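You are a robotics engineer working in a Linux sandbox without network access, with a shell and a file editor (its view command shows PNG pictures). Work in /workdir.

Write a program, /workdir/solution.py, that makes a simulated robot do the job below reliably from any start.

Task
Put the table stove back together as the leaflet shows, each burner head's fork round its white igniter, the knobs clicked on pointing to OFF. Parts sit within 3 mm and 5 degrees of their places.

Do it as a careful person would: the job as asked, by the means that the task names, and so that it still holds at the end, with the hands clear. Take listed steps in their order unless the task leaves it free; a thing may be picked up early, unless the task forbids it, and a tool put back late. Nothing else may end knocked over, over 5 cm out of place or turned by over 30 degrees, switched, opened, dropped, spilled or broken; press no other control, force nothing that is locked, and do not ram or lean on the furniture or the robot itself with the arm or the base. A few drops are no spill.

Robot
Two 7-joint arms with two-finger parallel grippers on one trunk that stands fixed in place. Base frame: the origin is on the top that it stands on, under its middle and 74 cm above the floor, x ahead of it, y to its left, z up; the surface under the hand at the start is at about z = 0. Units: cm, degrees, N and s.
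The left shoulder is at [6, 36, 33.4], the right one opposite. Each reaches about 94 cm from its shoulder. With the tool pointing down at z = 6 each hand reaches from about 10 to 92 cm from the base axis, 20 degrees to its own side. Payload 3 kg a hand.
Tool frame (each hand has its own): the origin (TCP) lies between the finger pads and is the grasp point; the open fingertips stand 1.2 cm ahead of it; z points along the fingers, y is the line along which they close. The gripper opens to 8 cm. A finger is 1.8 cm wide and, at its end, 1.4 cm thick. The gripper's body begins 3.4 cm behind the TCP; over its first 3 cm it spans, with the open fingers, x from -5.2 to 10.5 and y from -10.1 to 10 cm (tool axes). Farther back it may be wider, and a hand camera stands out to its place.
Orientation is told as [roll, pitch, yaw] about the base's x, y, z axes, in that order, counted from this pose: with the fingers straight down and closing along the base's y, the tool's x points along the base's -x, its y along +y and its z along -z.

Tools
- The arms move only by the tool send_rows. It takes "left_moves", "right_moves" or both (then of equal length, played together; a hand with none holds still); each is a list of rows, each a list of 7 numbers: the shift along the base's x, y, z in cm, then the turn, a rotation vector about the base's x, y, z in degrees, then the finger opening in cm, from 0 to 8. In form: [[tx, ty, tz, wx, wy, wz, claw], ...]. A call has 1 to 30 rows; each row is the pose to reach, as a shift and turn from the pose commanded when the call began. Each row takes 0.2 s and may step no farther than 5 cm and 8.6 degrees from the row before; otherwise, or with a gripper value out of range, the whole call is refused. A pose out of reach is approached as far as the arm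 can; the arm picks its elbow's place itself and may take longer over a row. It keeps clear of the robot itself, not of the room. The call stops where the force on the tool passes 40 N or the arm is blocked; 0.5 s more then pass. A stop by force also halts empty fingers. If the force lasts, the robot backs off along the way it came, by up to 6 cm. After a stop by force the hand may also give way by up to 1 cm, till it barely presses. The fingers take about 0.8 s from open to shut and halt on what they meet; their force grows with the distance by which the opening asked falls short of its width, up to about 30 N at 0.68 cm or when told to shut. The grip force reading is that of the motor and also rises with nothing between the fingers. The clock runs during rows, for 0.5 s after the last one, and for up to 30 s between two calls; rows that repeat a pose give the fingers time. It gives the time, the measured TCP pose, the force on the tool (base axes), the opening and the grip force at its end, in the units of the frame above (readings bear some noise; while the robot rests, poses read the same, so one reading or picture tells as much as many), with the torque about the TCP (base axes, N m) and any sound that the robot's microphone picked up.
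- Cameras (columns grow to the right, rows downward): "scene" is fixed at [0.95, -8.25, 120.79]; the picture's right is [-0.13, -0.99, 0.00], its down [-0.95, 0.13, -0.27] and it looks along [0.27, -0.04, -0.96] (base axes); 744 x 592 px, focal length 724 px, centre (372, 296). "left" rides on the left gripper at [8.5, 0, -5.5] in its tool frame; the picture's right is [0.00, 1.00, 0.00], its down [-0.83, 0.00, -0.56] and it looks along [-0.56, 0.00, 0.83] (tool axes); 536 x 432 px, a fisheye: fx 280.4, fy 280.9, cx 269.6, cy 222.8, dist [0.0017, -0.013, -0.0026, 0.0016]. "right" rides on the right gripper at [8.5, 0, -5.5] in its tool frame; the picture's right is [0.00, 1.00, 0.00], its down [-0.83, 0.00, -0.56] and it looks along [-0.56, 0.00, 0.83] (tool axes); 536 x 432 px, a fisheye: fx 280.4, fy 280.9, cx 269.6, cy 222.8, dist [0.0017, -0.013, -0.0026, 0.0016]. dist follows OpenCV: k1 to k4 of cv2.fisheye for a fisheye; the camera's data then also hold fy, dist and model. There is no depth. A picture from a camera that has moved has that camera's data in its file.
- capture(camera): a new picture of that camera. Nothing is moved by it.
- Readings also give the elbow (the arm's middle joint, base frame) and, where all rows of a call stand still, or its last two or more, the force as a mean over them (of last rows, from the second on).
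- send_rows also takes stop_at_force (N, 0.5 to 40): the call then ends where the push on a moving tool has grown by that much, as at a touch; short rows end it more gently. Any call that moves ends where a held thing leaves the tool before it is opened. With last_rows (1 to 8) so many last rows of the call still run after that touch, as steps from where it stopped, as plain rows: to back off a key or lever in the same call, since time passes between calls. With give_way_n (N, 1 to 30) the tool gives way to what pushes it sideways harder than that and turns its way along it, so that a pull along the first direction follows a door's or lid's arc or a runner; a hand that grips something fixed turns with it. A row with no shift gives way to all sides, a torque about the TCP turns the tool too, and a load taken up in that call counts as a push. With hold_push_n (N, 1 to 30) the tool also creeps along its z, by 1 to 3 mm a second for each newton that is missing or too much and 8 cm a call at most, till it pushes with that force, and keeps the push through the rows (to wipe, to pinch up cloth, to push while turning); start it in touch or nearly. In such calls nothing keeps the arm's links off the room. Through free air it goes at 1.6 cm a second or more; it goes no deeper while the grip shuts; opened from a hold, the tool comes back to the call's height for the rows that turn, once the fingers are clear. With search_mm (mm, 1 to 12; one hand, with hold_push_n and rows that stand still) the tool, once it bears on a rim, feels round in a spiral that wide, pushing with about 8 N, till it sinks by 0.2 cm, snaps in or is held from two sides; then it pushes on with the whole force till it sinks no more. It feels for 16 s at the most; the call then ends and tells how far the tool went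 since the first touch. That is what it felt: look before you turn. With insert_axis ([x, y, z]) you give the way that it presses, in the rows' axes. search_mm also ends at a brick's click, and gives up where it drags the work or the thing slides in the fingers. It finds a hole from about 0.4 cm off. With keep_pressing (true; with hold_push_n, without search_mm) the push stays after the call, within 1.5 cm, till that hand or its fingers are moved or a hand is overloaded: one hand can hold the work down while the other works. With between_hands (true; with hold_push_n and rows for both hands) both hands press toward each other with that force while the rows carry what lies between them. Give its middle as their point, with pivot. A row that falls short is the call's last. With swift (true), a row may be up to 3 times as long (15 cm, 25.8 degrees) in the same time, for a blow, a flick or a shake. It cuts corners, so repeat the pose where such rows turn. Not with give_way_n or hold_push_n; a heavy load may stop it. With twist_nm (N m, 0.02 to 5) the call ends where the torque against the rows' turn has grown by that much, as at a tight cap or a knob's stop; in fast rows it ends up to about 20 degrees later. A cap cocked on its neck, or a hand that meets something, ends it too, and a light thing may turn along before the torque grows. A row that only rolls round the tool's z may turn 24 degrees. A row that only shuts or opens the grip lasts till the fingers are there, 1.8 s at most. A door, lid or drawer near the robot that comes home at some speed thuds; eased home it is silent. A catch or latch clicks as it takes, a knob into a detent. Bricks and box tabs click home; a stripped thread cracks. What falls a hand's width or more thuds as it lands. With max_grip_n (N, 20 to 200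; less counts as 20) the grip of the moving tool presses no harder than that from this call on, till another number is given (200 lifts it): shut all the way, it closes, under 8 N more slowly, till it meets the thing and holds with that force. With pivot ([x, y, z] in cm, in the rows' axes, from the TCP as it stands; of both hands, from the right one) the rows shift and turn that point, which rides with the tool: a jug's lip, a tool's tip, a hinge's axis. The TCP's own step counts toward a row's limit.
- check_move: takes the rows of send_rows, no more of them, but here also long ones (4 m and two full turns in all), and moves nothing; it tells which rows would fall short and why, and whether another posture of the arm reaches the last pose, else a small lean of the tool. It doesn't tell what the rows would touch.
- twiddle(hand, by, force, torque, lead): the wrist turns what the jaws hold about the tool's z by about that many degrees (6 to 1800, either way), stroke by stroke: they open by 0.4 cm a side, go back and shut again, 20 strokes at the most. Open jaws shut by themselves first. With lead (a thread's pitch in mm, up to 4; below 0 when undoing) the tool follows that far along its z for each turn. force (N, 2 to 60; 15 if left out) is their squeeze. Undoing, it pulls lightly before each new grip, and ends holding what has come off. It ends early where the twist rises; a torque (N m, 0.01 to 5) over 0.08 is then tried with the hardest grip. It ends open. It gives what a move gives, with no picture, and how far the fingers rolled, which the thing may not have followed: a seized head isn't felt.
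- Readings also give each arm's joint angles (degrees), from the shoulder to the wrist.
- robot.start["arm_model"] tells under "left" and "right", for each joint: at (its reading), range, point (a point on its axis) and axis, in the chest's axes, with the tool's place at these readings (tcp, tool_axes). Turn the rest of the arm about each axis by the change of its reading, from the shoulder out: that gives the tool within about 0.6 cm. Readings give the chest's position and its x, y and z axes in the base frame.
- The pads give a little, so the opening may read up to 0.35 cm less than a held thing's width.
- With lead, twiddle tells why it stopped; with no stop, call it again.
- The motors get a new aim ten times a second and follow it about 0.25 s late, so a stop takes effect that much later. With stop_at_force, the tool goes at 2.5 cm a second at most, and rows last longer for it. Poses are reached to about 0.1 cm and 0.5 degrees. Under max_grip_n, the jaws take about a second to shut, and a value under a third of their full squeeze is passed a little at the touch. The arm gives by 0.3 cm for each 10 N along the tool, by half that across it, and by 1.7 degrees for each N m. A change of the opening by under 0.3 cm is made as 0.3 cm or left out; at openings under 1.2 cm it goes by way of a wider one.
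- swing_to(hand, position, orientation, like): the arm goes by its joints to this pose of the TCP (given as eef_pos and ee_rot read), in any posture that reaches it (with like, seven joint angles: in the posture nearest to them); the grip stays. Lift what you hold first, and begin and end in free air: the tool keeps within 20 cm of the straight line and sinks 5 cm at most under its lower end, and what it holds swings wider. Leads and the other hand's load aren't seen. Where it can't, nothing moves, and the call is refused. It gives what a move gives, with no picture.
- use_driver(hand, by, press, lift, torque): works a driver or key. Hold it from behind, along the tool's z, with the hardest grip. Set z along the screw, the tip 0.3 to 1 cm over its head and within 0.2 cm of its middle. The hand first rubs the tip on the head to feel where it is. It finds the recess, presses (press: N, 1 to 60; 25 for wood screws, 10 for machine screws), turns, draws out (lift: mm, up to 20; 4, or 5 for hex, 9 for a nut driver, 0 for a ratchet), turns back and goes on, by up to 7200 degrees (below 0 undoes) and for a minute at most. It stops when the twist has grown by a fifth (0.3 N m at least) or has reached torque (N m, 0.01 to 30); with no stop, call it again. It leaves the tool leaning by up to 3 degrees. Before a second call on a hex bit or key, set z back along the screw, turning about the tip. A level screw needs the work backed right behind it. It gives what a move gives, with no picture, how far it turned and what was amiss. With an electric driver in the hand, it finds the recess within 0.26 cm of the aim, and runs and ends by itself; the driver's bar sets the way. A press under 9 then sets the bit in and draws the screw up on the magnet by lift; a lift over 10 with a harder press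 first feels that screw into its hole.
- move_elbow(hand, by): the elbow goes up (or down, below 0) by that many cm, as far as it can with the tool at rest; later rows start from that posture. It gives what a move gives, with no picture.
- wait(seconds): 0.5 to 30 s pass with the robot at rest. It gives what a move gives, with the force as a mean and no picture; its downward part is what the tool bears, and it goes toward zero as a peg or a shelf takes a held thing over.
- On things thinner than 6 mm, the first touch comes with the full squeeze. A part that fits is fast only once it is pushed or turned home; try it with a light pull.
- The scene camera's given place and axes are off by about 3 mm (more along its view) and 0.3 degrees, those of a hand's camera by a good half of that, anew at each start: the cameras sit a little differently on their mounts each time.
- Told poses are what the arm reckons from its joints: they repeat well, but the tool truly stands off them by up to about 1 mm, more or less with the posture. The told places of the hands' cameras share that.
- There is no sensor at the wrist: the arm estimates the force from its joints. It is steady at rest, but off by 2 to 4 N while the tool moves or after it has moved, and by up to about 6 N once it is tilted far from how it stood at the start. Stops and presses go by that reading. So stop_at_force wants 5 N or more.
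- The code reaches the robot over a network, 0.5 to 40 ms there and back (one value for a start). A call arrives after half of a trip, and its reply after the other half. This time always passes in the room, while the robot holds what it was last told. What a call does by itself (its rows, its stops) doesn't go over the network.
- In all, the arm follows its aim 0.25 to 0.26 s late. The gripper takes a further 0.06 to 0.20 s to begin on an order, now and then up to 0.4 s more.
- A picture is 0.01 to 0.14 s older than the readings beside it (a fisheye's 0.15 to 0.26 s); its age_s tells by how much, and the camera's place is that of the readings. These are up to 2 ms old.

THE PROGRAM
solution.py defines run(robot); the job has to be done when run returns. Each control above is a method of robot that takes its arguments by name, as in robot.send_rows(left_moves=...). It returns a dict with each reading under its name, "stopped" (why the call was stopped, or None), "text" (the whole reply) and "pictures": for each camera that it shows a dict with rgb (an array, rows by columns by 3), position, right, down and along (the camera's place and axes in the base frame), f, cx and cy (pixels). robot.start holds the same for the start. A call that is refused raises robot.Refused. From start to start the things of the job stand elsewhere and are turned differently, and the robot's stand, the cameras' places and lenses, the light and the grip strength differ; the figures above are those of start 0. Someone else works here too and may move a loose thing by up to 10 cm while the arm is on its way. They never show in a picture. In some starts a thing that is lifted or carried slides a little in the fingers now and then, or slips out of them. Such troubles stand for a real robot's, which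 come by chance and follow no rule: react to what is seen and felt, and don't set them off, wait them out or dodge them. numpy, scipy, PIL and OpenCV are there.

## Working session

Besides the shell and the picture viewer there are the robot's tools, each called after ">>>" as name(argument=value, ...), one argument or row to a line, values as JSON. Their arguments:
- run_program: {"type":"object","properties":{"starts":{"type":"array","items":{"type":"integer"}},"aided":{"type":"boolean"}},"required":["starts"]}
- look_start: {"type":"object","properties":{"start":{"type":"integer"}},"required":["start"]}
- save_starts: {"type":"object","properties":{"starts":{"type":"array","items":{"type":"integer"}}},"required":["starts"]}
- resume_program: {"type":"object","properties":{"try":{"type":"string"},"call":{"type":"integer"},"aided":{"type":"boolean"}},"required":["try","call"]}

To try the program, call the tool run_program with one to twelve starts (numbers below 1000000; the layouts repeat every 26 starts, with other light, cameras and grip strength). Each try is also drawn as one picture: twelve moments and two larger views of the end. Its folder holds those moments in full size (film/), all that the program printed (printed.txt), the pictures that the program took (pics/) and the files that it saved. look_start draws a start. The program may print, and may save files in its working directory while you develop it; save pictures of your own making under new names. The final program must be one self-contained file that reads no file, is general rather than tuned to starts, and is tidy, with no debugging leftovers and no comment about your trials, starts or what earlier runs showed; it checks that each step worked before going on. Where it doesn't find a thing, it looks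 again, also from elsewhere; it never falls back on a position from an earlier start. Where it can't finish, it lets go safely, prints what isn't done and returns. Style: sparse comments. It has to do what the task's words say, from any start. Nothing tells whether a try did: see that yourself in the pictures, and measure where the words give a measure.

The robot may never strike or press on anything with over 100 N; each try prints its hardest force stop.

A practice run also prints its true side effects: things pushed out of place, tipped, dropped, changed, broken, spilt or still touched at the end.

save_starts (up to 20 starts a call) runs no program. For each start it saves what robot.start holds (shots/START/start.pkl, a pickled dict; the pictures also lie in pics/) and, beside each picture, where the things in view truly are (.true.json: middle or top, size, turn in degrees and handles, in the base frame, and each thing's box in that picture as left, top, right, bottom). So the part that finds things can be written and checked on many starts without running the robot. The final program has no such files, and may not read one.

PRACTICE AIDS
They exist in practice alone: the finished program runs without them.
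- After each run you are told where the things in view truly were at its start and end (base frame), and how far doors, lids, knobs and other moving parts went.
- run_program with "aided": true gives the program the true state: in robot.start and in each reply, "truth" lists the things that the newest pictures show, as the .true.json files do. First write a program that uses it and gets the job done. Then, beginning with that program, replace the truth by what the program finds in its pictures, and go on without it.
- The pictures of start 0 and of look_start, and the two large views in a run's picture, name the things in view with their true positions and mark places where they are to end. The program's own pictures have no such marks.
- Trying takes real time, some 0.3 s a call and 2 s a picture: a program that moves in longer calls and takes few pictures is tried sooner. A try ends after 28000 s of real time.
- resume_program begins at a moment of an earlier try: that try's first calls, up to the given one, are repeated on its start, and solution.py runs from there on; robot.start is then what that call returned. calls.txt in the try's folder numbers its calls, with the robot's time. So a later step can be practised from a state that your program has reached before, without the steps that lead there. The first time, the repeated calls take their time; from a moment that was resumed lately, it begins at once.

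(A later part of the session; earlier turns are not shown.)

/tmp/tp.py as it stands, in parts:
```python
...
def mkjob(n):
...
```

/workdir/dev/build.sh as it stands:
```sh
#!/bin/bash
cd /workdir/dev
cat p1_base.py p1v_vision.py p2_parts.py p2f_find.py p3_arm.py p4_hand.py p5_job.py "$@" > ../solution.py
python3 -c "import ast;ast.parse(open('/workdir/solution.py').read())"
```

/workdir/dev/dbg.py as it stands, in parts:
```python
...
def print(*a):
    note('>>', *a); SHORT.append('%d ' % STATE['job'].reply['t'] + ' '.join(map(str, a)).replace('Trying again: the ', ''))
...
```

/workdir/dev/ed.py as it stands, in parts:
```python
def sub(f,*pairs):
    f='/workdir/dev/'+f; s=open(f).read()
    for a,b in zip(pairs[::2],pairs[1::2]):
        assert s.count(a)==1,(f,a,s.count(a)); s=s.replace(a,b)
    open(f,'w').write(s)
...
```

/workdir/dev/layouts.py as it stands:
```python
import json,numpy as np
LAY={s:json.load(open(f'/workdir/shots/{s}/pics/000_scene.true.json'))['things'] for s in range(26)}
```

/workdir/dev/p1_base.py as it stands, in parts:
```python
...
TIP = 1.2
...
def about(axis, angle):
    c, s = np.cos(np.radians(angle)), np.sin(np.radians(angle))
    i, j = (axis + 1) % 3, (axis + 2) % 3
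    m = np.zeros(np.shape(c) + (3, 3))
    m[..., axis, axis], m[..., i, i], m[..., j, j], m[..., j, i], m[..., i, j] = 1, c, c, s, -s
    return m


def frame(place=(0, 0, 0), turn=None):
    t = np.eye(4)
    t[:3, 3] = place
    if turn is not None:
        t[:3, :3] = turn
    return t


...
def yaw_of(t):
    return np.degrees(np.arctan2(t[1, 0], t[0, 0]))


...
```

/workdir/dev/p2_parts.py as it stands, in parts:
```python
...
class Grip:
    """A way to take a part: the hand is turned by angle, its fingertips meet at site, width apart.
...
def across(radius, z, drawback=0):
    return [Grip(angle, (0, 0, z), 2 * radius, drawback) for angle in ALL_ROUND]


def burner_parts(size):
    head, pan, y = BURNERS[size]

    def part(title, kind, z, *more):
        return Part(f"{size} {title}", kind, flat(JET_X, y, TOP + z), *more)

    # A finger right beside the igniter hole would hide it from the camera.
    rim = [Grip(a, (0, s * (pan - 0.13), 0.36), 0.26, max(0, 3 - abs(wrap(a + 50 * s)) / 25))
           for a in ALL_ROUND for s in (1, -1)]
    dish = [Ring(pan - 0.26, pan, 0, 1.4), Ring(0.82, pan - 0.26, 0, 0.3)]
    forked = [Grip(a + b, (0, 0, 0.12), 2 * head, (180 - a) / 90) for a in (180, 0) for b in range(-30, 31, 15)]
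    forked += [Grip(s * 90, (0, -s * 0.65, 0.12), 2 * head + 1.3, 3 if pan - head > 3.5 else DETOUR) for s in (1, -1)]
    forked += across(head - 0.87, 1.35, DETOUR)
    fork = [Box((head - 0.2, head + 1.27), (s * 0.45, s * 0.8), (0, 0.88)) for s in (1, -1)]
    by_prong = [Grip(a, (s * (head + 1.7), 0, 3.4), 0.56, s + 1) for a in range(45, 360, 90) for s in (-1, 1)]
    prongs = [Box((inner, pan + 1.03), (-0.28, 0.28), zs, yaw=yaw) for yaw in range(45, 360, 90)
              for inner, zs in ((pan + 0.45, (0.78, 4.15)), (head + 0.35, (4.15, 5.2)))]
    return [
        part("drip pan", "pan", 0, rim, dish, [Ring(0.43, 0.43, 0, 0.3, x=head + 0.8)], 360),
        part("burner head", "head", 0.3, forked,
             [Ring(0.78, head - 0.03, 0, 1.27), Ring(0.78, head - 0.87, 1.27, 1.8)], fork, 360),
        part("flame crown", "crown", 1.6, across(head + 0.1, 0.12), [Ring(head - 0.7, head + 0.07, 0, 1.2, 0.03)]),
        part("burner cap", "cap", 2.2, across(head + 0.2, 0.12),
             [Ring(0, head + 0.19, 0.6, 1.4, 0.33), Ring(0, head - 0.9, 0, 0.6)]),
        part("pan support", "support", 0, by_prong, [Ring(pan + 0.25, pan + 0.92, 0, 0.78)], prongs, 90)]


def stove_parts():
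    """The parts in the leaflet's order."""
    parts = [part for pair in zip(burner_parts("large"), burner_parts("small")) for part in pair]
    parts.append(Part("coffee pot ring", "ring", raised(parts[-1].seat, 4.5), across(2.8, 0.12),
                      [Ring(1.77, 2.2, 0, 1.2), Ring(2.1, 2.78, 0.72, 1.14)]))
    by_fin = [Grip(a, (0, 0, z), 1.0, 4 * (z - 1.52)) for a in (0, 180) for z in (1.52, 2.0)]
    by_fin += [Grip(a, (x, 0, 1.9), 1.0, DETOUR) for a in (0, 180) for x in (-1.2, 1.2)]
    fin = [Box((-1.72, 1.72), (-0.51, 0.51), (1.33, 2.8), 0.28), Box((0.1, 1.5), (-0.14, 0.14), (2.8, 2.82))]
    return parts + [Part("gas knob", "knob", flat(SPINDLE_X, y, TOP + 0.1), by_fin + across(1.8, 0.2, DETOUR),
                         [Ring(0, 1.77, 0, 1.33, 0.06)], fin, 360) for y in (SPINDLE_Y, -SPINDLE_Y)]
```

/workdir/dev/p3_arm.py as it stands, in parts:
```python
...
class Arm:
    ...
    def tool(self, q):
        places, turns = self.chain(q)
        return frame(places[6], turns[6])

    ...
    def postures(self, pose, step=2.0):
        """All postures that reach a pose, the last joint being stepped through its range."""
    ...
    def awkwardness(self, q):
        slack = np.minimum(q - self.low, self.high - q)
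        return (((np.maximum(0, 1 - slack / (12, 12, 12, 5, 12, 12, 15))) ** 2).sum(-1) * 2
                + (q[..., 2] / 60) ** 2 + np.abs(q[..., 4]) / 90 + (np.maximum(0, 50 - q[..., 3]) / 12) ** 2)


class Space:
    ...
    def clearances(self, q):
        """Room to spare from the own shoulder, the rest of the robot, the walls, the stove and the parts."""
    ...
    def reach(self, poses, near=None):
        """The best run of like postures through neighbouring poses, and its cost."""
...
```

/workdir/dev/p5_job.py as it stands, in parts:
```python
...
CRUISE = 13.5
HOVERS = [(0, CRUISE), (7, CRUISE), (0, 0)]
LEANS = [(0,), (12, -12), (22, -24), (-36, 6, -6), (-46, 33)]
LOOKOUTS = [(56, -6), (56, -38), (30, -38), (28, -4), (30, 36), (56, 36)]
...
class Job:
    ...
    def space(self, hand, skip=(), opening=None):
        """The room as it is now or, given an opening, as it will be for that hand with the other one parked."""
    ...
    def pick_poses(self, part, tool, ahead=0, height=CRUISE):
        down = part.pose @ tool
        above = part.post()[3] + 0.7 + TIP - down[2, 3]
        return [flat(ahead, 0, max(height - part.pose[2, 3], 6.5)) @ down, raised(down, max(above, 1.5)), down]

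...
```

View /workdir/start0/pics/000_scene.png

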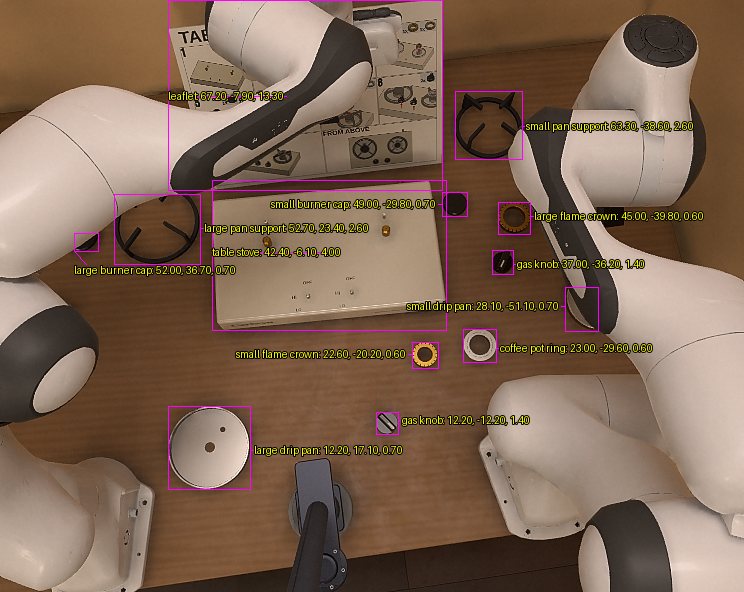

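```bash
cd /workdir/dev && cat /tmp/tp.py; echo ------; cat /tmp/tq.py; echo -----; cat vis.py logs.py ed.py stats.py; ls /workdir /workdir/runs | tail -60
```

```text
# planning feasibility over all layouts
import sys,pickle,time,types; sys.path.insert(0,'/workdir/dev')
for f in ('p1_base','p1v_vision','p2_parts','p2f_find','p3_arm','p4_hand','p5_job'): exec(compile(open(f'/workdir/dev/{f}.py').read(),f'/workdir/dev/{f}.py','exec'))
from layouts import LAY
np.set_printoptions(precision=1,suppress=True,linewidth=200)
def truth_pose(t):
    p = flat(t['centre'][0], t['centre'][1], t['foot_top_z'][0], t['yaw'] + 90)
    return p @ flat(-0.65*('head' in t['name'])-0.75*('table stove' in t['name'])-9.65*('leaflet' in t['name']), 0)
def mkjob(n):
    r=types.SimpleNamespace(start=pickle.load(open(f'/workdir/shots/{n}/start.pkl','rb'))); j=Job(r); j.reply=dict(j.reply)
    for h in j.hands: j.reply[h.name+'_joint angles']=PARKED*h.arm.sign
    T=list(LAY[n]); get=lambda nm:next((t for t in T if t['name']==nm),None)
    j.stove=truth_pose(get('table stove')); lf=get('leaflet'); j.leaflet=truth_pose(lf) if lf else j.stove@flat(16,0)
    for p in j.parts:
        t=get(p.name)
        if t: T.remove(t); p.pose=truth_pose(t)
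    j.wall=min(j.leaflet[1,3]-58,min(p.pose[1,3]-p.radius-3 for p in j.parts if p.pose is not None))
    return j
if __name__=='__main__':
  for n in map(int,sys.argv[1:]):
    j=mkjob(n); out=[]; t0=time.time()
    for p in j.parts:
        if p.pose is not None:
            try:
                h,g,l=j.plan(p,[]); pc=j.pick_run(h,p,g,l)[1]; c=j.place_run(h,p,g,g.tool(l))[2]
                if l or pc>6 or c>6 or g.drawback>2.5: out.append(f'{p.name[0]}{p.kind}{p.pose[:2,3].round()} {h.name[0]} l{l} d{g.drawback:.0f} {pc:.0f}/{c:.0f}')
            except Trouble as e: out.append(f'{p.name} {p.pose[:2,3]} NO WAY')
        p.pose,p.fitted=j.stove@p.seat,True
    print(n,'%.0fs'%(time.time()-t0),'; '.join(out),flush=True)
------
exec(open('/tmp/tp.py').read().split("if __name__")[0])
j=mkjob(15); p=j.parts[3]; h=j.hands[0]; print(j.leaflet[:2,3],j.wall)
for o in j.parts[:3]: o.pose,o.fitted=j.stove@o.seat,True
for lean in (12,22,33):
  for a in (15,30,45,60,75):
    g=Grip(a,(0,0,1.35),2.26); sp=j.space(h,[p],g.opening); out=[]
    for pose in j.pick_poses(p,g.tool(lean)):
        q=h.arm.postures(pose,2)
        if not len(q): out.append("none"); continue
        cl=sp.clearances(q); k=cl.min(1).argmax(); aw=h.arm.awkwardness(q)
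        out.append(f'{(cl.min(1)>0).sum()}/{len(q)} {cl[k]} aw {aw[k]-aw.min():.0f}')
    print(lean,a,out)
-----
import sys,types,time; sys.path.insert(0,'/workdir/dev')
for f in ('p1_base','p1v_vision','p2_parts','p2f_find'): exec(compile(open(f'/workdir/dev/{f}.py').read(),f'/workdir/dev/{f}.py','exec'))
from logs import load
from mont import mont
import cam,pickle
np.set_printoptions(precision=2,suppress=True,linewidth=200)
MOUNTS=pickle.load(open('/workdir/dev/bundle.pkl','rb'))[1]
_a=np.radians(34.21); NOM=frame((8.5,0,-5.5),np.array([[0,1,0],[-np.cos(_a),0,-np.sin(_a)],[-np.sin(_a),0,np.cos(_a)]]).T)
PARTS={p.name:p for p in stove_parts()}
def truth_pose(t):
    p = flat(t['centre'][0], t['centre'][1], t['foot_top_z'][0], t['yaw'] + 90)
    if 'head' in t['name']: p = p @ flat(-0.65, 0)
    if 'table stove' in t['name']: p = p @ flat(-0.75, 0)
    if 'leaflet' in t['name']: p = p @ flat(-9.65, 0)
    return p
def mkview(e,run=None):
    m=e.get('mount',NOM) if (run,e['cam']) not in MOUNTS else NOM@nudge(MOUNTS[run,e['cam']])
    return View(e['pic'],types.SimpleNamespace(pose=e['tool'],gap=e['gap'],mount=m))
def draw(view,shape,pose,screens=(),size=300):
    t=Trace(view,shape,pose,screens); rel=inverse(view.camera)@pose; px,n=t.lines(rel)
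    if not len(px): return np.zeros((size,size,3),np.uint8)
    lo,hi=px.min(0)-8,px.max(0)+8; c=(lo+hi)/2; k=size/(hi-lo).max()
    M=np.array([[-k,0,size/2+k*c[0]],[0,-k,size/2+k*c[1]]])
    im=(cv2.warpAffine(view.image,M,(size,size),flags=cv2.INTER_CUBIC).clip(0,1)**.6*255).astype(np.uint8)
    for p,w in zip(px,t.weight):
        q=M@np.append(p,1); cv2.circle(im,(int(q[0]*16),int(q[1]*16)),12,(0,255,0) if w>.5 else (255,0,255),-1,cv2.LINE_AA,4)
    return im
def tnear(e,name,p=None):
    c=[t for t in e['truth'] if t['name']==name]
    p=e['tool'][:3,3] if p is None else p
    return min(c,key=lambda t:norm(np.array(t['centre'])-p)) if c else None
def things(L):
    seen={}
    for e in L:
        for t in e['truth']: seen[(t['name'],round(t['centre'][0]),round(t['centre'][1]))]=t
    return list(seen.values())
RUNS=['009_start2']+['010_start%d'%s for s in (4,6,8,9,10,11)]
import pickle,cv2,numpy as np,glob
def load(run):
    d=glob.glob(f'/workdir/runs/*{run}*')
    assert len(d)==1,d
    L=pickle.load(open(d[0]+'/log.pkl','rb'))
    for e in L:
        if 'png' in e.get('pic',{}): e['pic']['rgb']=cv2.imdecode(e['pic'].pop('png'),1)
    return L
def sub(f,*pairs):
    f='/workdir/dev/'+f; s=open(f).read()
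    for a,b in zip(pairs[::2],pairs[1::2]):
        assert s.count(a)==1,(f,a,s.count(a)); s=s.replace(a,b)
    open(f,'w').write(s)
def between(f,a,b,new):
    f='/workdir/dev/'+f; s=open(f).read(); i=s.index(a); j=s.index(b,i) if b else len(s)
    open(f,'w').write(s[:i]+new+s[j:])
import re,sys,glob,collections,numpy as np
np.set_printoptions(precision=2,suppress=True,linewidth=200)
D=collections.defaultdict(list); big=[]
for f in sum([sorted(glob.glob(f'/workdir/runs/{p}*/trace.txt')) for p in sys.argv[1:]],[]):
    for l in open(f):
        m=re.search(r'#(\d+) (inspect|verify|match|locate) (.*?) (\d\.\d\d) err \[(.*?)\] yaw (\S+) tilt (\S+)/(\S+)',l)
        if m:
            e=np.array(m[5].split(),float); row=[float(m[4]),np.hypot(*e[:2]),abs(e[2]),abs(float(m[6])),abs(float(m[7])-float(m[8]))]
            D[m[2],m[3]].append(row)
            if row[1]>.17 or row[2]>.2 or row[3]>3 or row[4]>3.5: big.append(f.split('/')[3]+' '+l.strip()[:120])
for k in sorted(D):
    a=np.array(D[k]); print(k,len(a),'score min/med %.2f %.2f'%(a[:,0].min(),np.median(a[:,0])),'med',np.median(a[:,1:],0),'p90',np.percentile(a[:,1:],90,axis=0))
print('\n'.join(big[:int(60)]))
/workdir:
dev
pics
runs
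shots
solution.py
start0

/workdir/runs:
003_start1
004_start1
005_start1
006_start3
007_start3
008_start0
008_start1
009_start2
010_start10
010_start11
010_start4
010_start6
010_start8
010_start9
011_start2
011_start4
012_start15
013_start27
013_start28
013_start30
013_start32
013_start34
013_start36
013_start38
013_start40
014_start29
014_start31
014_start33
014_start37
014_start39
014_start41
014_start43
014_start44
014_start45
014_start46
014_start47
014_start50
015_start39
```

```bash
cd /workdir/dev && cat > /tmp/tq.py <<'E'
exec(open('/tmp/tp.py').read().split("if __name__")[0])
j=mkjob(20); p=j.parts[5]; print(p.name,p.pose[:2,3],j.stove[:2,3],yaw_of(j.stove))
for o in j.parts: 
    if o.pose is not None: print(o.name,o.pose[:2,3])
for o in j.parts[:5]: o.pose,o.fitted=j.stove@o.seat,True
res=[]
for h in j.hands:
 for lean in (0,12,-12,22,-24,-36,6,-6,-46,33,-18,17):
  for g in p.grips:
    sp=j.space(h,[p],g.opening); out=[]; worst=9
    for pose in j.pick_poses(p,g.tool(lean))[1:]:
        q=h.arm.postures(pose,2)
        if not len(q): worst=-99; break
        cl=sp.clearances(q); k=cl.min(1).argmax(); aw=h.arm.awkwardness(q); worst=min(worst,cl[k].min())
        out.append(f'{(cl.min(1)>0).sum()}/{len(q)} {cl[k]} aw {aw[k]-aw.min():.0f}')
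    res.append((worst,h.name,lean,g.angle,out))
for r in sorted(res,key=lambda r:-r[0])[:14]: print('%.2f'%r[0],r[1:])
E
python3 /tmp/tq.py; grep -n "crown" /workdir/runs/014_start46/trace.txt | head -30 | cut -c1-260
```

```text
small flame crown [17. 24.] [34.   7.5] -2.0
large drip pan [21.7 41.4]
small drip pan [ 21.4 -25.3]
large burner head [30.4 58. ]
small burner head [ 25.2 -39.9]
large flame crown [14.4 -7.3]
small flame crown [17. 24.]
large burner cap [55.8 49.1]
small burner cap [ 36.  -34.1]
large pan support [42.2 37. ]
small pan support [ 38.7 -21.4]
coffee pot ring [17.1  3.1]
gas knob [17.1 15.6]
gas knob [ 6.3 10.8]
0.43 ('left', -6, 30, ['6/33 [ 0.4 12.8 38.2  1.8  3.2] aw 0', '15/47 [ 0.5 12.4 35.5  0.4  2.9] aw 0'])
0.41 ('left', -6, 45, ['9/36 [ 0.8 12.6 38.8  2.1  2.4] aw 0', '16/49 [ 0.5 12.2 41.1  0.4  1.7] aw 7'])
-0.18 ('left', -6, 60, ['0/45 [-0.2 13.  40.9  2.1  1.7] aw 7', '0/57 [-0.1 10.3 42.2  0.4  0.8] aw 6'])
-0.24 ('right', -6, 255, ['0/67 [25.1 -0.2 13.8  0.8  1.5] aw 0', '0/68 [25.2 -0.2 13.8  0.1  0.3] aw 0'])
-0.24 ('left', -6, 255, ['0/83 [-0.2 15.3 34.6  0.8  1.5] aw 2', '0/55 [-0.2 13.7 44.9  0.1  0.3] aw 2'])
-0.43 ('left', -12, 255, ['57/57 [ 0.7 15.5 34.6  0.1  1.5] aw 2', '0/64 [ 0.8 15.2 39.9 -0.4  0.4] aw 2'])
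-0.43 ('right', -12, 255, ['44/67 [23.1  0.7 14.6  0.1  1.5] aw 3', '0/67 [23.2  0.8 14.5 -0.4  0.4] aw 3'])
-0.51 ('left', -6, 15, ['4/31 [ 0.2 13.8 39.7  0.6  4.1] aw 9', '0/46 [-0.1 13.1 41.3 -0.5  4.1] aw 7'])
-0.58 ('left', 0, 60, ['49/49 [ 0.9 12.3 41.4  1.2  1.6] aw 2', '0/66 [ 0.3  9.4 41.4 -0.6  0.6] aw 4'])
-0.58 ('left', 0, 45, ['51/51 [ 1.5 12.3 42.2  1.2  2.2] aw 1', '0/65 [ 0.2  9.2 42.2 -0.6  1.4] aw 2'])
-0.58 ('left', 0, 30, ['49/49 [ 1.2 12.7 36.3  1.2  3.1] aw 2', '0/66 [ 0.3  9.4 43.6 -0.6  2.5] aw 2'])
-0.58 ('right', 0, 45, ['47/69 [24.4  1.  13.7  1.2  2.2] aw 0', '0/68 [22.7  1.8 14.5 -0.6  1.4] aw 2'])
-0.58 ('right', 0, 30, ['47/71 [24.5  1.  13.7  1.2  3.1] aw 0', '0/70 [22.8  1.5 14.5 -0.6  2.5] aw 2'])
-0.58 ('right', 0, 60, ['47/71 [24.3  0.9  8.5  1.2  1.6] aw 8', '0/70 [22.8  0.9  5.9 -0.6  0.6] aw 5'])
4:  65.3 parts cpu 17 [('lpan', [22.0, 41.0], 0.86), ('span', [21.0, -25.0], 0.85), ('lhead', [30.0, 58.0], 0.67), ('shead', [25.0, -40.0], 0.74), ('lcrown', [14.0, -7.0], 0.86), ('scrown', [17.0, 24.0], 0.83), ('lcap', [56.0, 49.0], 0.84), ('scap', [36.0, -34
36: 217.7 parts cpu 17 [('lhead', [30.0, 58.0], 0.66), ('shead', [25.0, -40.0], 0.75), ('lcrown', [14.0, -7.0], 0.86), ('scrown', [17.0, 24.0], 0.84), ('lcap', [56.0, 49.0], 0.82), ('scap', [36.0, -34.0], 0.92), ('lsupport', [42.0, 37.0], 0.79), ('ssupport', [
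44: 290.8 parts cpu 17 [('lhead', [46.0, 56.0], 0.6), ('shead', [25.0, -40.0], 0.74), ('lcrown', [14.0, -7.0], 0.86), ('scrown', [17.0, 24.0], 0.84), ('lcap', [56.0, 49.0], 0.8), ('scap', [36.0, -34.0], 0.92), ('lsupport', [42.0, 37.0], 0.79), ('ssupport', [39
69: 385.9 PLAN large flame crown [14.38 -7.35  0.  ] left 15 [0.   0.   0.12] 0 cpu 1.5
70: 395.8   #53 match large flame crown 0.82 err [0.01 0.03 0.  ] yaw 0.0 tilt 0.0/0 true [14.4, -7.3, 0.6]
72: 406.9   #55 inspect large flame crown 0.74 err [ 0.07  0.07 -0.13] yaw 0.0 tilt 1.4/0 true [21.4, -7.3, 14.1] gap 5.54
73: 410.7   #56 inspect large flame crown 0.65 err [ 0.09  0.09 -0.1 ] yaw 0.0 tilt 0.5/1 true [36.2, 17.0, 14.8] gap 5.54
76: 413.9   #57 inspect large flame crown 0.66 err [-0.03  0.05 -0.09] yaw 0.0 tilt 0.5/1 true [36.2, 17.1, 10.9] gap 5.54
80: 423.4   #58 verify large flame crown 0.64 err [-0.02  0.01  0.02] yaw 0.0 tilt 0.4/0 true [36.2, 17.1, 8.2] gap 6.43
81: 423.4 FITTED large flame crown [-0.02  0.02] 0.0
82: 423.4 PLAN small flame crown [16.88 23.83  0.  ] right 0 [0.   0.   0.12] 0 cpu 1.1
83: 432.7   #59 match small flame crown 0.78 err [-0.01 -0.01  0.  ] yaw 0.0 tilt 0.0/0 true [17.0, 24.0, 0.6]
89: 437.5 >> Trying again: the fingers did not get down to the small flame crown.
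90: 440.5 PLAN small flame crown [17.03 24.02  0.  ] right 0 [0.   0.   0.12] 0 cpu 2.2
91: 446.5   #61 match small flame crown 0.78 err [ 0.   -0.01  0.  ] yaw 0.0 tilt 0.0/0 true [17.0, 24.0, 0.6]
97: 451.4 >> Trying again: the fingers did not get down to the small flame crown.
98: 454.9 PLAN small flame crown [17.02 24.01  0.  ] right 0 [0.   0.   0.12] 0 cpu 10.3
99: 468.3   #63 match small flame crown 0.77 err [-0.01 -0.01  0.  ] yaw 0.0 tilt 0.0/0 true [17.0, 24.0, 0.6]
105: 473.2 >> Trying again: the fingers did not get down to the small flame crown.
106: 475.9 PLAN small flame crown [17.   24.02  0.  ] right 0 [0.   0.   0.12] 0 cpu 11.9
107: 490.9   #65 match small flame crown 0.77 err [ 0.01 -0.01  0.  ] yaw 0.0 tilt 0.0/0 true [17.0, 24.0, 0.6]
113: 495.8 >> Trying again: the fingers did not get down to the small flame crown.
114: 498.6 PLAN small flame crown [17.   24.03  0.  ] right 0 [0.   0.   0.12] 0 cpu 10.3
115: 511.9   #67 match small flame crown 0.77 err [ 0.01 -0.01 -0.  ] yaw 0.0 tilt 0.0/0 true [17.0, 24.0, 0.6]
121: 516.9 >> Trying again: the fingers did not get down to the small flame crown.
122: 519.6 PLAN small flame crown [17.01 24.03  0.  ] right 0 [0.   0.   0.12] 0 cpu 8.7
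123: 532.1   #69 match small flame crown 0.77 err [ 0.01  0.01 -0.  ] yaw 0.0 tilt 0.0/0 true [17.0, 24.0, 0.6]
129: 537.0 >> Trying again: the fingers did not get down to the small flame crown.
130: 539.9 PLAN small flame crown [17.   24.02  0.  ] right 0 [0.   0.   0.12] 0 cpu 8.9
131: 551.9   #71 match small flame crown 0.76 err [ 0.01 -0.01 -0.  ] yaw 0.0 tilt 0.0/0 true [17.0, 24.0, 0.6]
```

```bash
cd /workdir/dev && cat > /tmp/tq.py <<'E'
exec(open('/tmp/tp.py').read().split("if __name__")[0])
j=mkjob(20); p=j.parts[5]
for o in j.parts[:5]: o.pose,o.fitted=j.stove@o.seat,True
h=j.hands[1]
for lean in (-6,-9):
 for a in (30,45):
  g=Grip(a,(0,0,.12),4.2); sp=j.space(h,[p],g.opening)
  for hv in HOVERS+[(4,CRUISE),(3,8)]:
    out=[]
    for pose in j.pick_poses(p,g.tool(lean),*hv):
        q=h.arm.postures(pose,2)
        cl=sp.clearances(q); k=cl.min(1).argmax(); aw=h.arm.awkwardness(q)
        out.append(f'{(cl.min(1)>0).sum()}/{len(q)} {cl[k]} aw {aw[k]-aw.min():.0f} {q[k].round()}')
    print(lean,a,hv,sp.reach(j.pick_poses(p,g.tool(lean),*hv))[1],*out,sep='\n    ')
E
python3 /tmp/tq.py | head -70; sed -n 83,90p /workdir/runs/014_start46/trace.txt | cut -c1-420
```

```text
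 432.7   #59 match small flame crown 0.78 err [-0.01 -0.01  0.  ] yaw 0.0 tilt 0.0/0 true [17.0, 24.0, 0.6]
 432.7    REFUSED swing_to the right arm refused a move: it found no way there; nothing moved [ 65.  27.   9. 111.  -6.  43.  78.] [ 70.  39.   9. 112. -11.  30.  87.]
 434.8      send_rows right [17.8  24.05  4.5 ] F [-0.9, 0.5, 1.4] gap 5.71 | None | ["right hand out of reach, approached as far as the arm can: row 7 (row 7: the arm would meet the robot's body; short by 1.6 cm and 0.0 degrees)"]
 435.8   #60 locate 0.44 moved [0.04 0.03] -0.00
 436.6      send_rows right [17.8  24.04  4.5 ] F [-0.8, 0.4, 1.4] gap 5.71 | None | ["right hand out of reach, approached as far as the arm can: row 1 (row 1: the arm would meet the robot's body; short by 0.8 cm and 0.0 degrees)"]
 437.5      send_rows right [17.8  24.04  4.5 ] F [-0.9, 0.4, 1.4] gap 5.71 | None | ["right hand out of reach, approached as far as the arm can: row 2 (row 2: the arm would meet the robot's body; short by 0.6 cm and 0.0 degrees)"]
 437.5 >> Trying again: the fingers did not get down to the small flame crown.
 440.5 PLAN small flame crown [17.03 24.02  0.  ] right 0 [0.   0.   0.12] 0 cpu 2.2Traceback (most recent call last):
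  File "/tmp/tq.py", line 12, in <module>
    cl=sp.clearances(q); k=cl.min(1).argmax(); aw=h.arm.awkwardness(q)
                           ~~~~~~~~~~~~~~~~^^
ValueError: attempt to get argmax of an empty sequence
```

```bash
cd /workdir/dev && sed -i 's/        cl=sp.clearances(q); k=/        if not len(q): out.append("none"); continue\n        cl=sp.clearances(q); k=/' /tmp/tq.py && python3 /tmp/tq.py | head -50
```

```text
-6
    30
    (0, 13.5)
    inf
    none
    6/33 [ 0.4 12.8 38.2  1.8  3.2] aw 0 [-15.  11. -19. 170. 159.   7.  31.]
    15/47 [ 0.5 12.4 35.5  0.4  2.9] aw 0 [ -6.  17. -23. 170. 156.  12.  39.]
-6
    30
    (7, 13.5)
    inf
    67/67 [ 4.3 19.4 32.   7.8  9.1] aw 1 [  2. -12. -27. 163. 161. -24.  35.]
    6/33 [ 0.4 12.8 38.2  1.8  3.2] aw 0 [-15.  11. -19. 170. 159.   7.  31.]
    15/47 [ 0.5 12.4 35.5  0.4  2.9] aw 0 [ -6.  17. -23. 170. 156.  12.  39.]
-6
    30
    (0, 0)
    inf
    1/2 [ 0.5 13.9 39.   3.4  5.6] aw 0 [ -60.   -3.    1.  172. -161.   -5.  -35.]
    6/33 [ 0.4 12.8 38.2  1.8  3.2] aw 0 [-15.  11. -19. 170. 159.   7.  31.]
    15/47 [ 0.5 12.4 35.5  0.4  2.9] aw 0 [ -6.  17. -23. 170. 156.  12.  39.]
-6
    30
    (4, 13.5)
    inf
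    31/62 [ 2.6 17.4 34.6  7.8 10.8] aw 1 [ -8. -17. -21. 167. 161. -24.  31.]
    6/33 [ 0.4 12.8 38.2  1.8  3.2] aw 0 [-15.  11. -19. 170. 159.   7.  31.]
    15/47 [ 0.5 12.4 35.5  0.4  2.9] aw 0 [ -6.  17. -23. 170. 156.  12.  39.]
-6
    30
    (3, 8)
    12.693168400158944
    3/45 [ 0.6 15.9 35.6  2.5  6.6] aw 1 [ -4.  -5. -27. 168. 161. -10.  31.]
    6/33 [ 0.4 12.8 38.2  1.8  3.2] aw 0 [-15.  11. -19. 170. 159.   7.  31.]
    15/47 [ 0.5 12.4 35.5  0.4  2.9] aw 0 [ -6.  17. -23. 170. 156.  12.  39.]
-6
    45
    (0, 13.5)
    inf
    1/3 [ 0.3 14.9 39.5  9.  11.5] aw 0 [ -74.  -21.   13.  172. -161.  -25.  -51.]
    9/36 [ 0.8 12.6 38.8  2.1  2.4] aw 0 [-20.  11. -14. 170. 155.   7.  19.]
    16/49 [ 0.5 12.2 41.1  0.4  1.7] aw 7 [  86.  -18. -154.  169. -159.   11.  -63.]
-6
    45
    (7, 13.5)
    inf
    68/68 [ 4.1 19.6 30.6  7.8  9.7] aw 8 [ 110.   13. -152.  163. -161.  -24.  -31.]
    9/36 [ 0.8 12.6 38.8  2.1  2.4] aw 0 [-20.  11. -14. 170. 155.   7.  19.]
    16/49 [ 0.5 12.2 41.1  0.4  1.7] aw 7 [  86.  -18. -154.  169. -159.   11.  -63.]
-6
```

```bash
cd /workdir/dev && cat > /tmp/tq.py <<'E'
exec(open('/tmp/tp.py').read().split("if __name__")[0])
j=mkjob(20); p=j.parts[5]; print(yaw_of(p.pose))
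for o in j.parts[:5]: o.pose,o.fitted=j.stove@o.seat,True
res=[]
h=j.hands[0]
for z,bank in ((0.12,0),(0.6,0),(0.55,6),(0.55,-6)):
 res=[]
 for lean in (0,-3,3,-6,6,-12,12):
  for a in range(0,360,15):
    g=Grip(a,(0,0,z),4.2); sp=j.space(h,[p],g.opening); out=[]; worst=9
    tool=g.tool(lean)@frame((0,0,TIP))@frame(turn=about(0,bank))@frame((0,0,-TIP))
    for pose in j.pick_poses(p,tool):
        q=h.arm.postures(pose,4)
        if not len(q): worst=-99; break
        cl=sp.clearances(q); k=cl.min(1).argmax(); aw=h.arm.awkwardness(q); worst=min(worst,cl[k].min())
        out.append(f'{cl[k]}')
    res.append((worst,h.name,lean,g.angle,out))
 print(z,bank)
 for r in sorted(res,key=lambda r:-r[0])[:5]: print('%.2f'%r[0],r[1:])
E
python3 /tmp/tq.py
```

```text
107.0
0.12 0
-0.24 ('right', -6, 255, ['[24.7  1.7  7.   9.6 11.3]', '[24.9 -0.2  8.1  0.8  1.5]', '[25.4 -0.2  8.7  0.1  0.3]'])
-0.43 ('right', -12, 255, ['[25.2  2.4 14.3  9.5 11.4]', '[23.2  0.7  5.6  0.1  1.5]', '[23.3  0.8 14.5 -0.4  0.4]'])
-0.58 ('right', 0, 45, ['[24.  -0.2  7.2  8.9 11.4]', '[24.4  1.  13.7  1.2  2.2]', '[22.7  1.8 14.5 -0.6  1.4]'])
-0.58 ('right', 0, 60, ['[24.1 -0.2 14.   9.3 11.3]', '[24.1  0.9 13.8  1.2  1.6]', '[22.8  0.9  5.9 -0.6  0.6]'])
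-0.58 ('right', 0, 30, ['[23.9 -0.2 14.1  8.6 11.6]', '[24.3  1.  13.7  1.2  3.1]', '[22.9  1.5 14.4 -0.6  2.5]'])
0.6 0
-0.17 ('right', 0, 45, ['[24.  -0.2  7.1  9.3 11.9]', '[24.3  0.9 13.7  1.4  2.3]', '[22.7  1.6 14.5 -0.1  1.6]'])
-0.17 ('right', 0, 30, ['[23.9 -0.2 14.1  9.  12.1]', '[24.2  0.9 13.7  1.4  3.1]', '[22.8  1.4 14.4 -0.1  2.7]'])
-0.17 ('right', 0, 60, ['[24.1 -0.2 14.1  9.7 11.8]', '[24.   0.9  8.2  1.4  1.7]', '[22.7  0.9 14.5 -0.1  0.8]'])
-0.23 ('right', -6, 255, ['[24.7  1.6  6.9 10.  11.8]', '[24.9 -0.2 13.9  1.1  1.6]', '[25.4 -0.2 13.7  0.2  0.6]'])
-0.42 ('right', -12, 255, ['[25.2  2.  14.3  9.9 11.9]', '[23.2  0.7  5.6  0.4  1.6]', '[23.3  0.8  5.6 -0.4  0.7]'])
0.55 6
-0.19 ('right', 0, 60, ['[22.7  0.4  7.  10.  11.3]', '[22.9  1.1 13.8  1.3  1.2]', '[21.8  1.  14.6 -0.2  0.2]'])
-0.19 ('right', 0, 45, ['[22.7 -0.2  7.1  9.6 11.4]', '[22.9  1.  13.7  1.3  1.9]', '[21.9  1.7 14.6 -0.2  1.2]'])
-0.37 ('right', -12, 255, ['[25.8  1.7 14.3  9.9 12.2]', '[27.1  0.3 13.7  0.3  2. ]', '[24.2  0.4 14.5 -0.4  1.3]'])
-0.38 ('right', 3, 15, ['[22.5 -0.3 14.1  9.2 12. ]', '[22.8  0.9 13.7  1.   4. ]', '[21.9  1.6 14.3 -0.4  3.1]'])
-0.45 ('right', 6, 15, ['[22.1  0.6 14.2  9.2 12. ]', '[21.3  1.9 14.6  0.9  3.9]', '[21.5  2.1 14.6 -0.4  2.8]'])
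0.55 -6
-0.01 ('right', -6, 255, ['[24.6  2.3  7.8  9.6 11.4]', '[24.   0.3  8.   1.   1.1]', '[22.2  0.3  5.9  0.2 -0. ]'])
-0.18 ('right', -3, 30, ['[25.4 -0.2 14.   8.7 12.5]', '[26.5  0.7 13.4  1.2  3.4]', '[23.7  1.  14.5  0.3  3.1]'])
-0.19 ('right', 0, 45, ['[25.3  0.2 14.   8.9 12.2]', '[26.4  1.1 13.4  1.3  2.6]', '[23.6  1.3 14.5 -0.2  2. ]'])
-0.19 ('right', 0, 30, ['[25.1  0.7  7.   8.6 12.4]', '[23.3  1.1 14.5  0.9  3.3]', '[23.7  1.4  6.  -0.2  2.9]'])
-0.21 ('right', -12, 240, ['[25.5  1.6  8.4 10.  11.4]', '[28.2  0.  13.   0.5  1.1]', '[22.8  0.2 14.2 -0.2  0.1]'])
```

```bash
cd /workdir/dev && python3 - <<'E'
from ed import *
sub('p5_job.py','HOVERS = [(0, CRUISE), (7, CRUISE), (0, 0)]','HOVERS = [(0, CRUISE), (7, CRUISE), (3, 8), (0, 0)]','(-46, 33)]','(-46, 33, -3, 3)]')
sub('p2_parts.py','''def burner_parts(size):''','''def low_or_high(radius):
    return across(radius, 0.12) + across(radius, 0.6, 8)


def burner_parts(size):''','across(head + 0.1, 0.12)','low_or_high(head + 0.1)','across(head + 0.2, 0.12)','low_or_high(head + 0.2)','across(2.8, 0.12)','low_or_high(2.8)')
E
(python3 /tmp/tp.py 20 3 15 11 > /tmp/a.txt &  python3 /tmp/tp.py 21 24 17 5 13 19 > /tmp/b.txt; wait); cat /tmp/a.txt /tmp/b.txt; ./build.sh dbg.py
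```

```text
20 103s lpan[22. 41.] r l-12 d0 4/1; lhead[30. 58.] l l0 d0 7/0; shead[ 25. -40.] l l-12 d0 4/1; lcrown[14. -7.] l l-12 d0 3/1; scrown[17. 24.] l l-6 d0 19/0; cring[17.  3.] r l0 d0 7/0; gknob[ 6. 11.] r l-36 d0 3/2
3 45s shead[ 17. -44.] r l22 d2 15/2; lcrown[ 17. -26.] l l12 d0 4/0; scap[ 38. -58.] r l0 d0 7/0; gknob[ 25. -26.] l l12 d2 6/0
15 32s shead[ 21. -51.] r l-36 d0 18/2; scrown[ 8. 21.] r l12 d0 5/0; lcap[34. 54.] l l0 d0 7/0; scap[ 46. -41.] r l-12 d0 2/0
11 47s lpan[22. 42.] r l12 d0 5/1; lhead[13. 19.] r l12 d0 2/0; shead[ 30. -46.] l l22 d0 5/0; gknob[12.  0.] r l-46 d0 6/2
21 50s span[ 38. -51.] r l0 d0 6/1; shead[ 46. -69.] r l12 d2 3/1; gknob[ 33. -40.] r l-6 d2 16/1; gknob[ 18. -41.] l l33 d30 5/inf
24 38s span[ 33. -50.] r l0 d0 7/1; lcrown[ 21. -63.] r l0 d0 7/0; scap[ 36. -63.] r l-12 d0 2/0; gknob[ 23. -36.] l l-12 d2 12/0
17 56s lhead[25. 48.] l l22 d0 6/0; cring[12.  7.] r l0 d0 6/0; gknob[12. 16.] r l-12 d0 2/0; gknob[12. -4.] l l22 d30 2/inf
5 48s lhead[17. 50.] l l-12 d0 10/1; shead[ 22. -48.] l l-46 d30 7/0; lcap[36. 46.] l l12 d0 5/0; scap[ 47. -50.] r l12 d0 6/0
13 28s lhead[27. 41.] r l12 d0 3/0; shead[ 20. -46.] r l12 d0 11/0; gknob[15.  1.] l l-12 d0 6/1
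19 28s lhead[25. 38.] r l12 d0 3/0; shead[ 13. -49.] r l-46 d0 7/4; lcap[44. 42.] l l-12 d0 2/0; scap[ 39. -49.] r l0 d0 7/0; cring[  8. -16.] l l-12 d0 4/0
```

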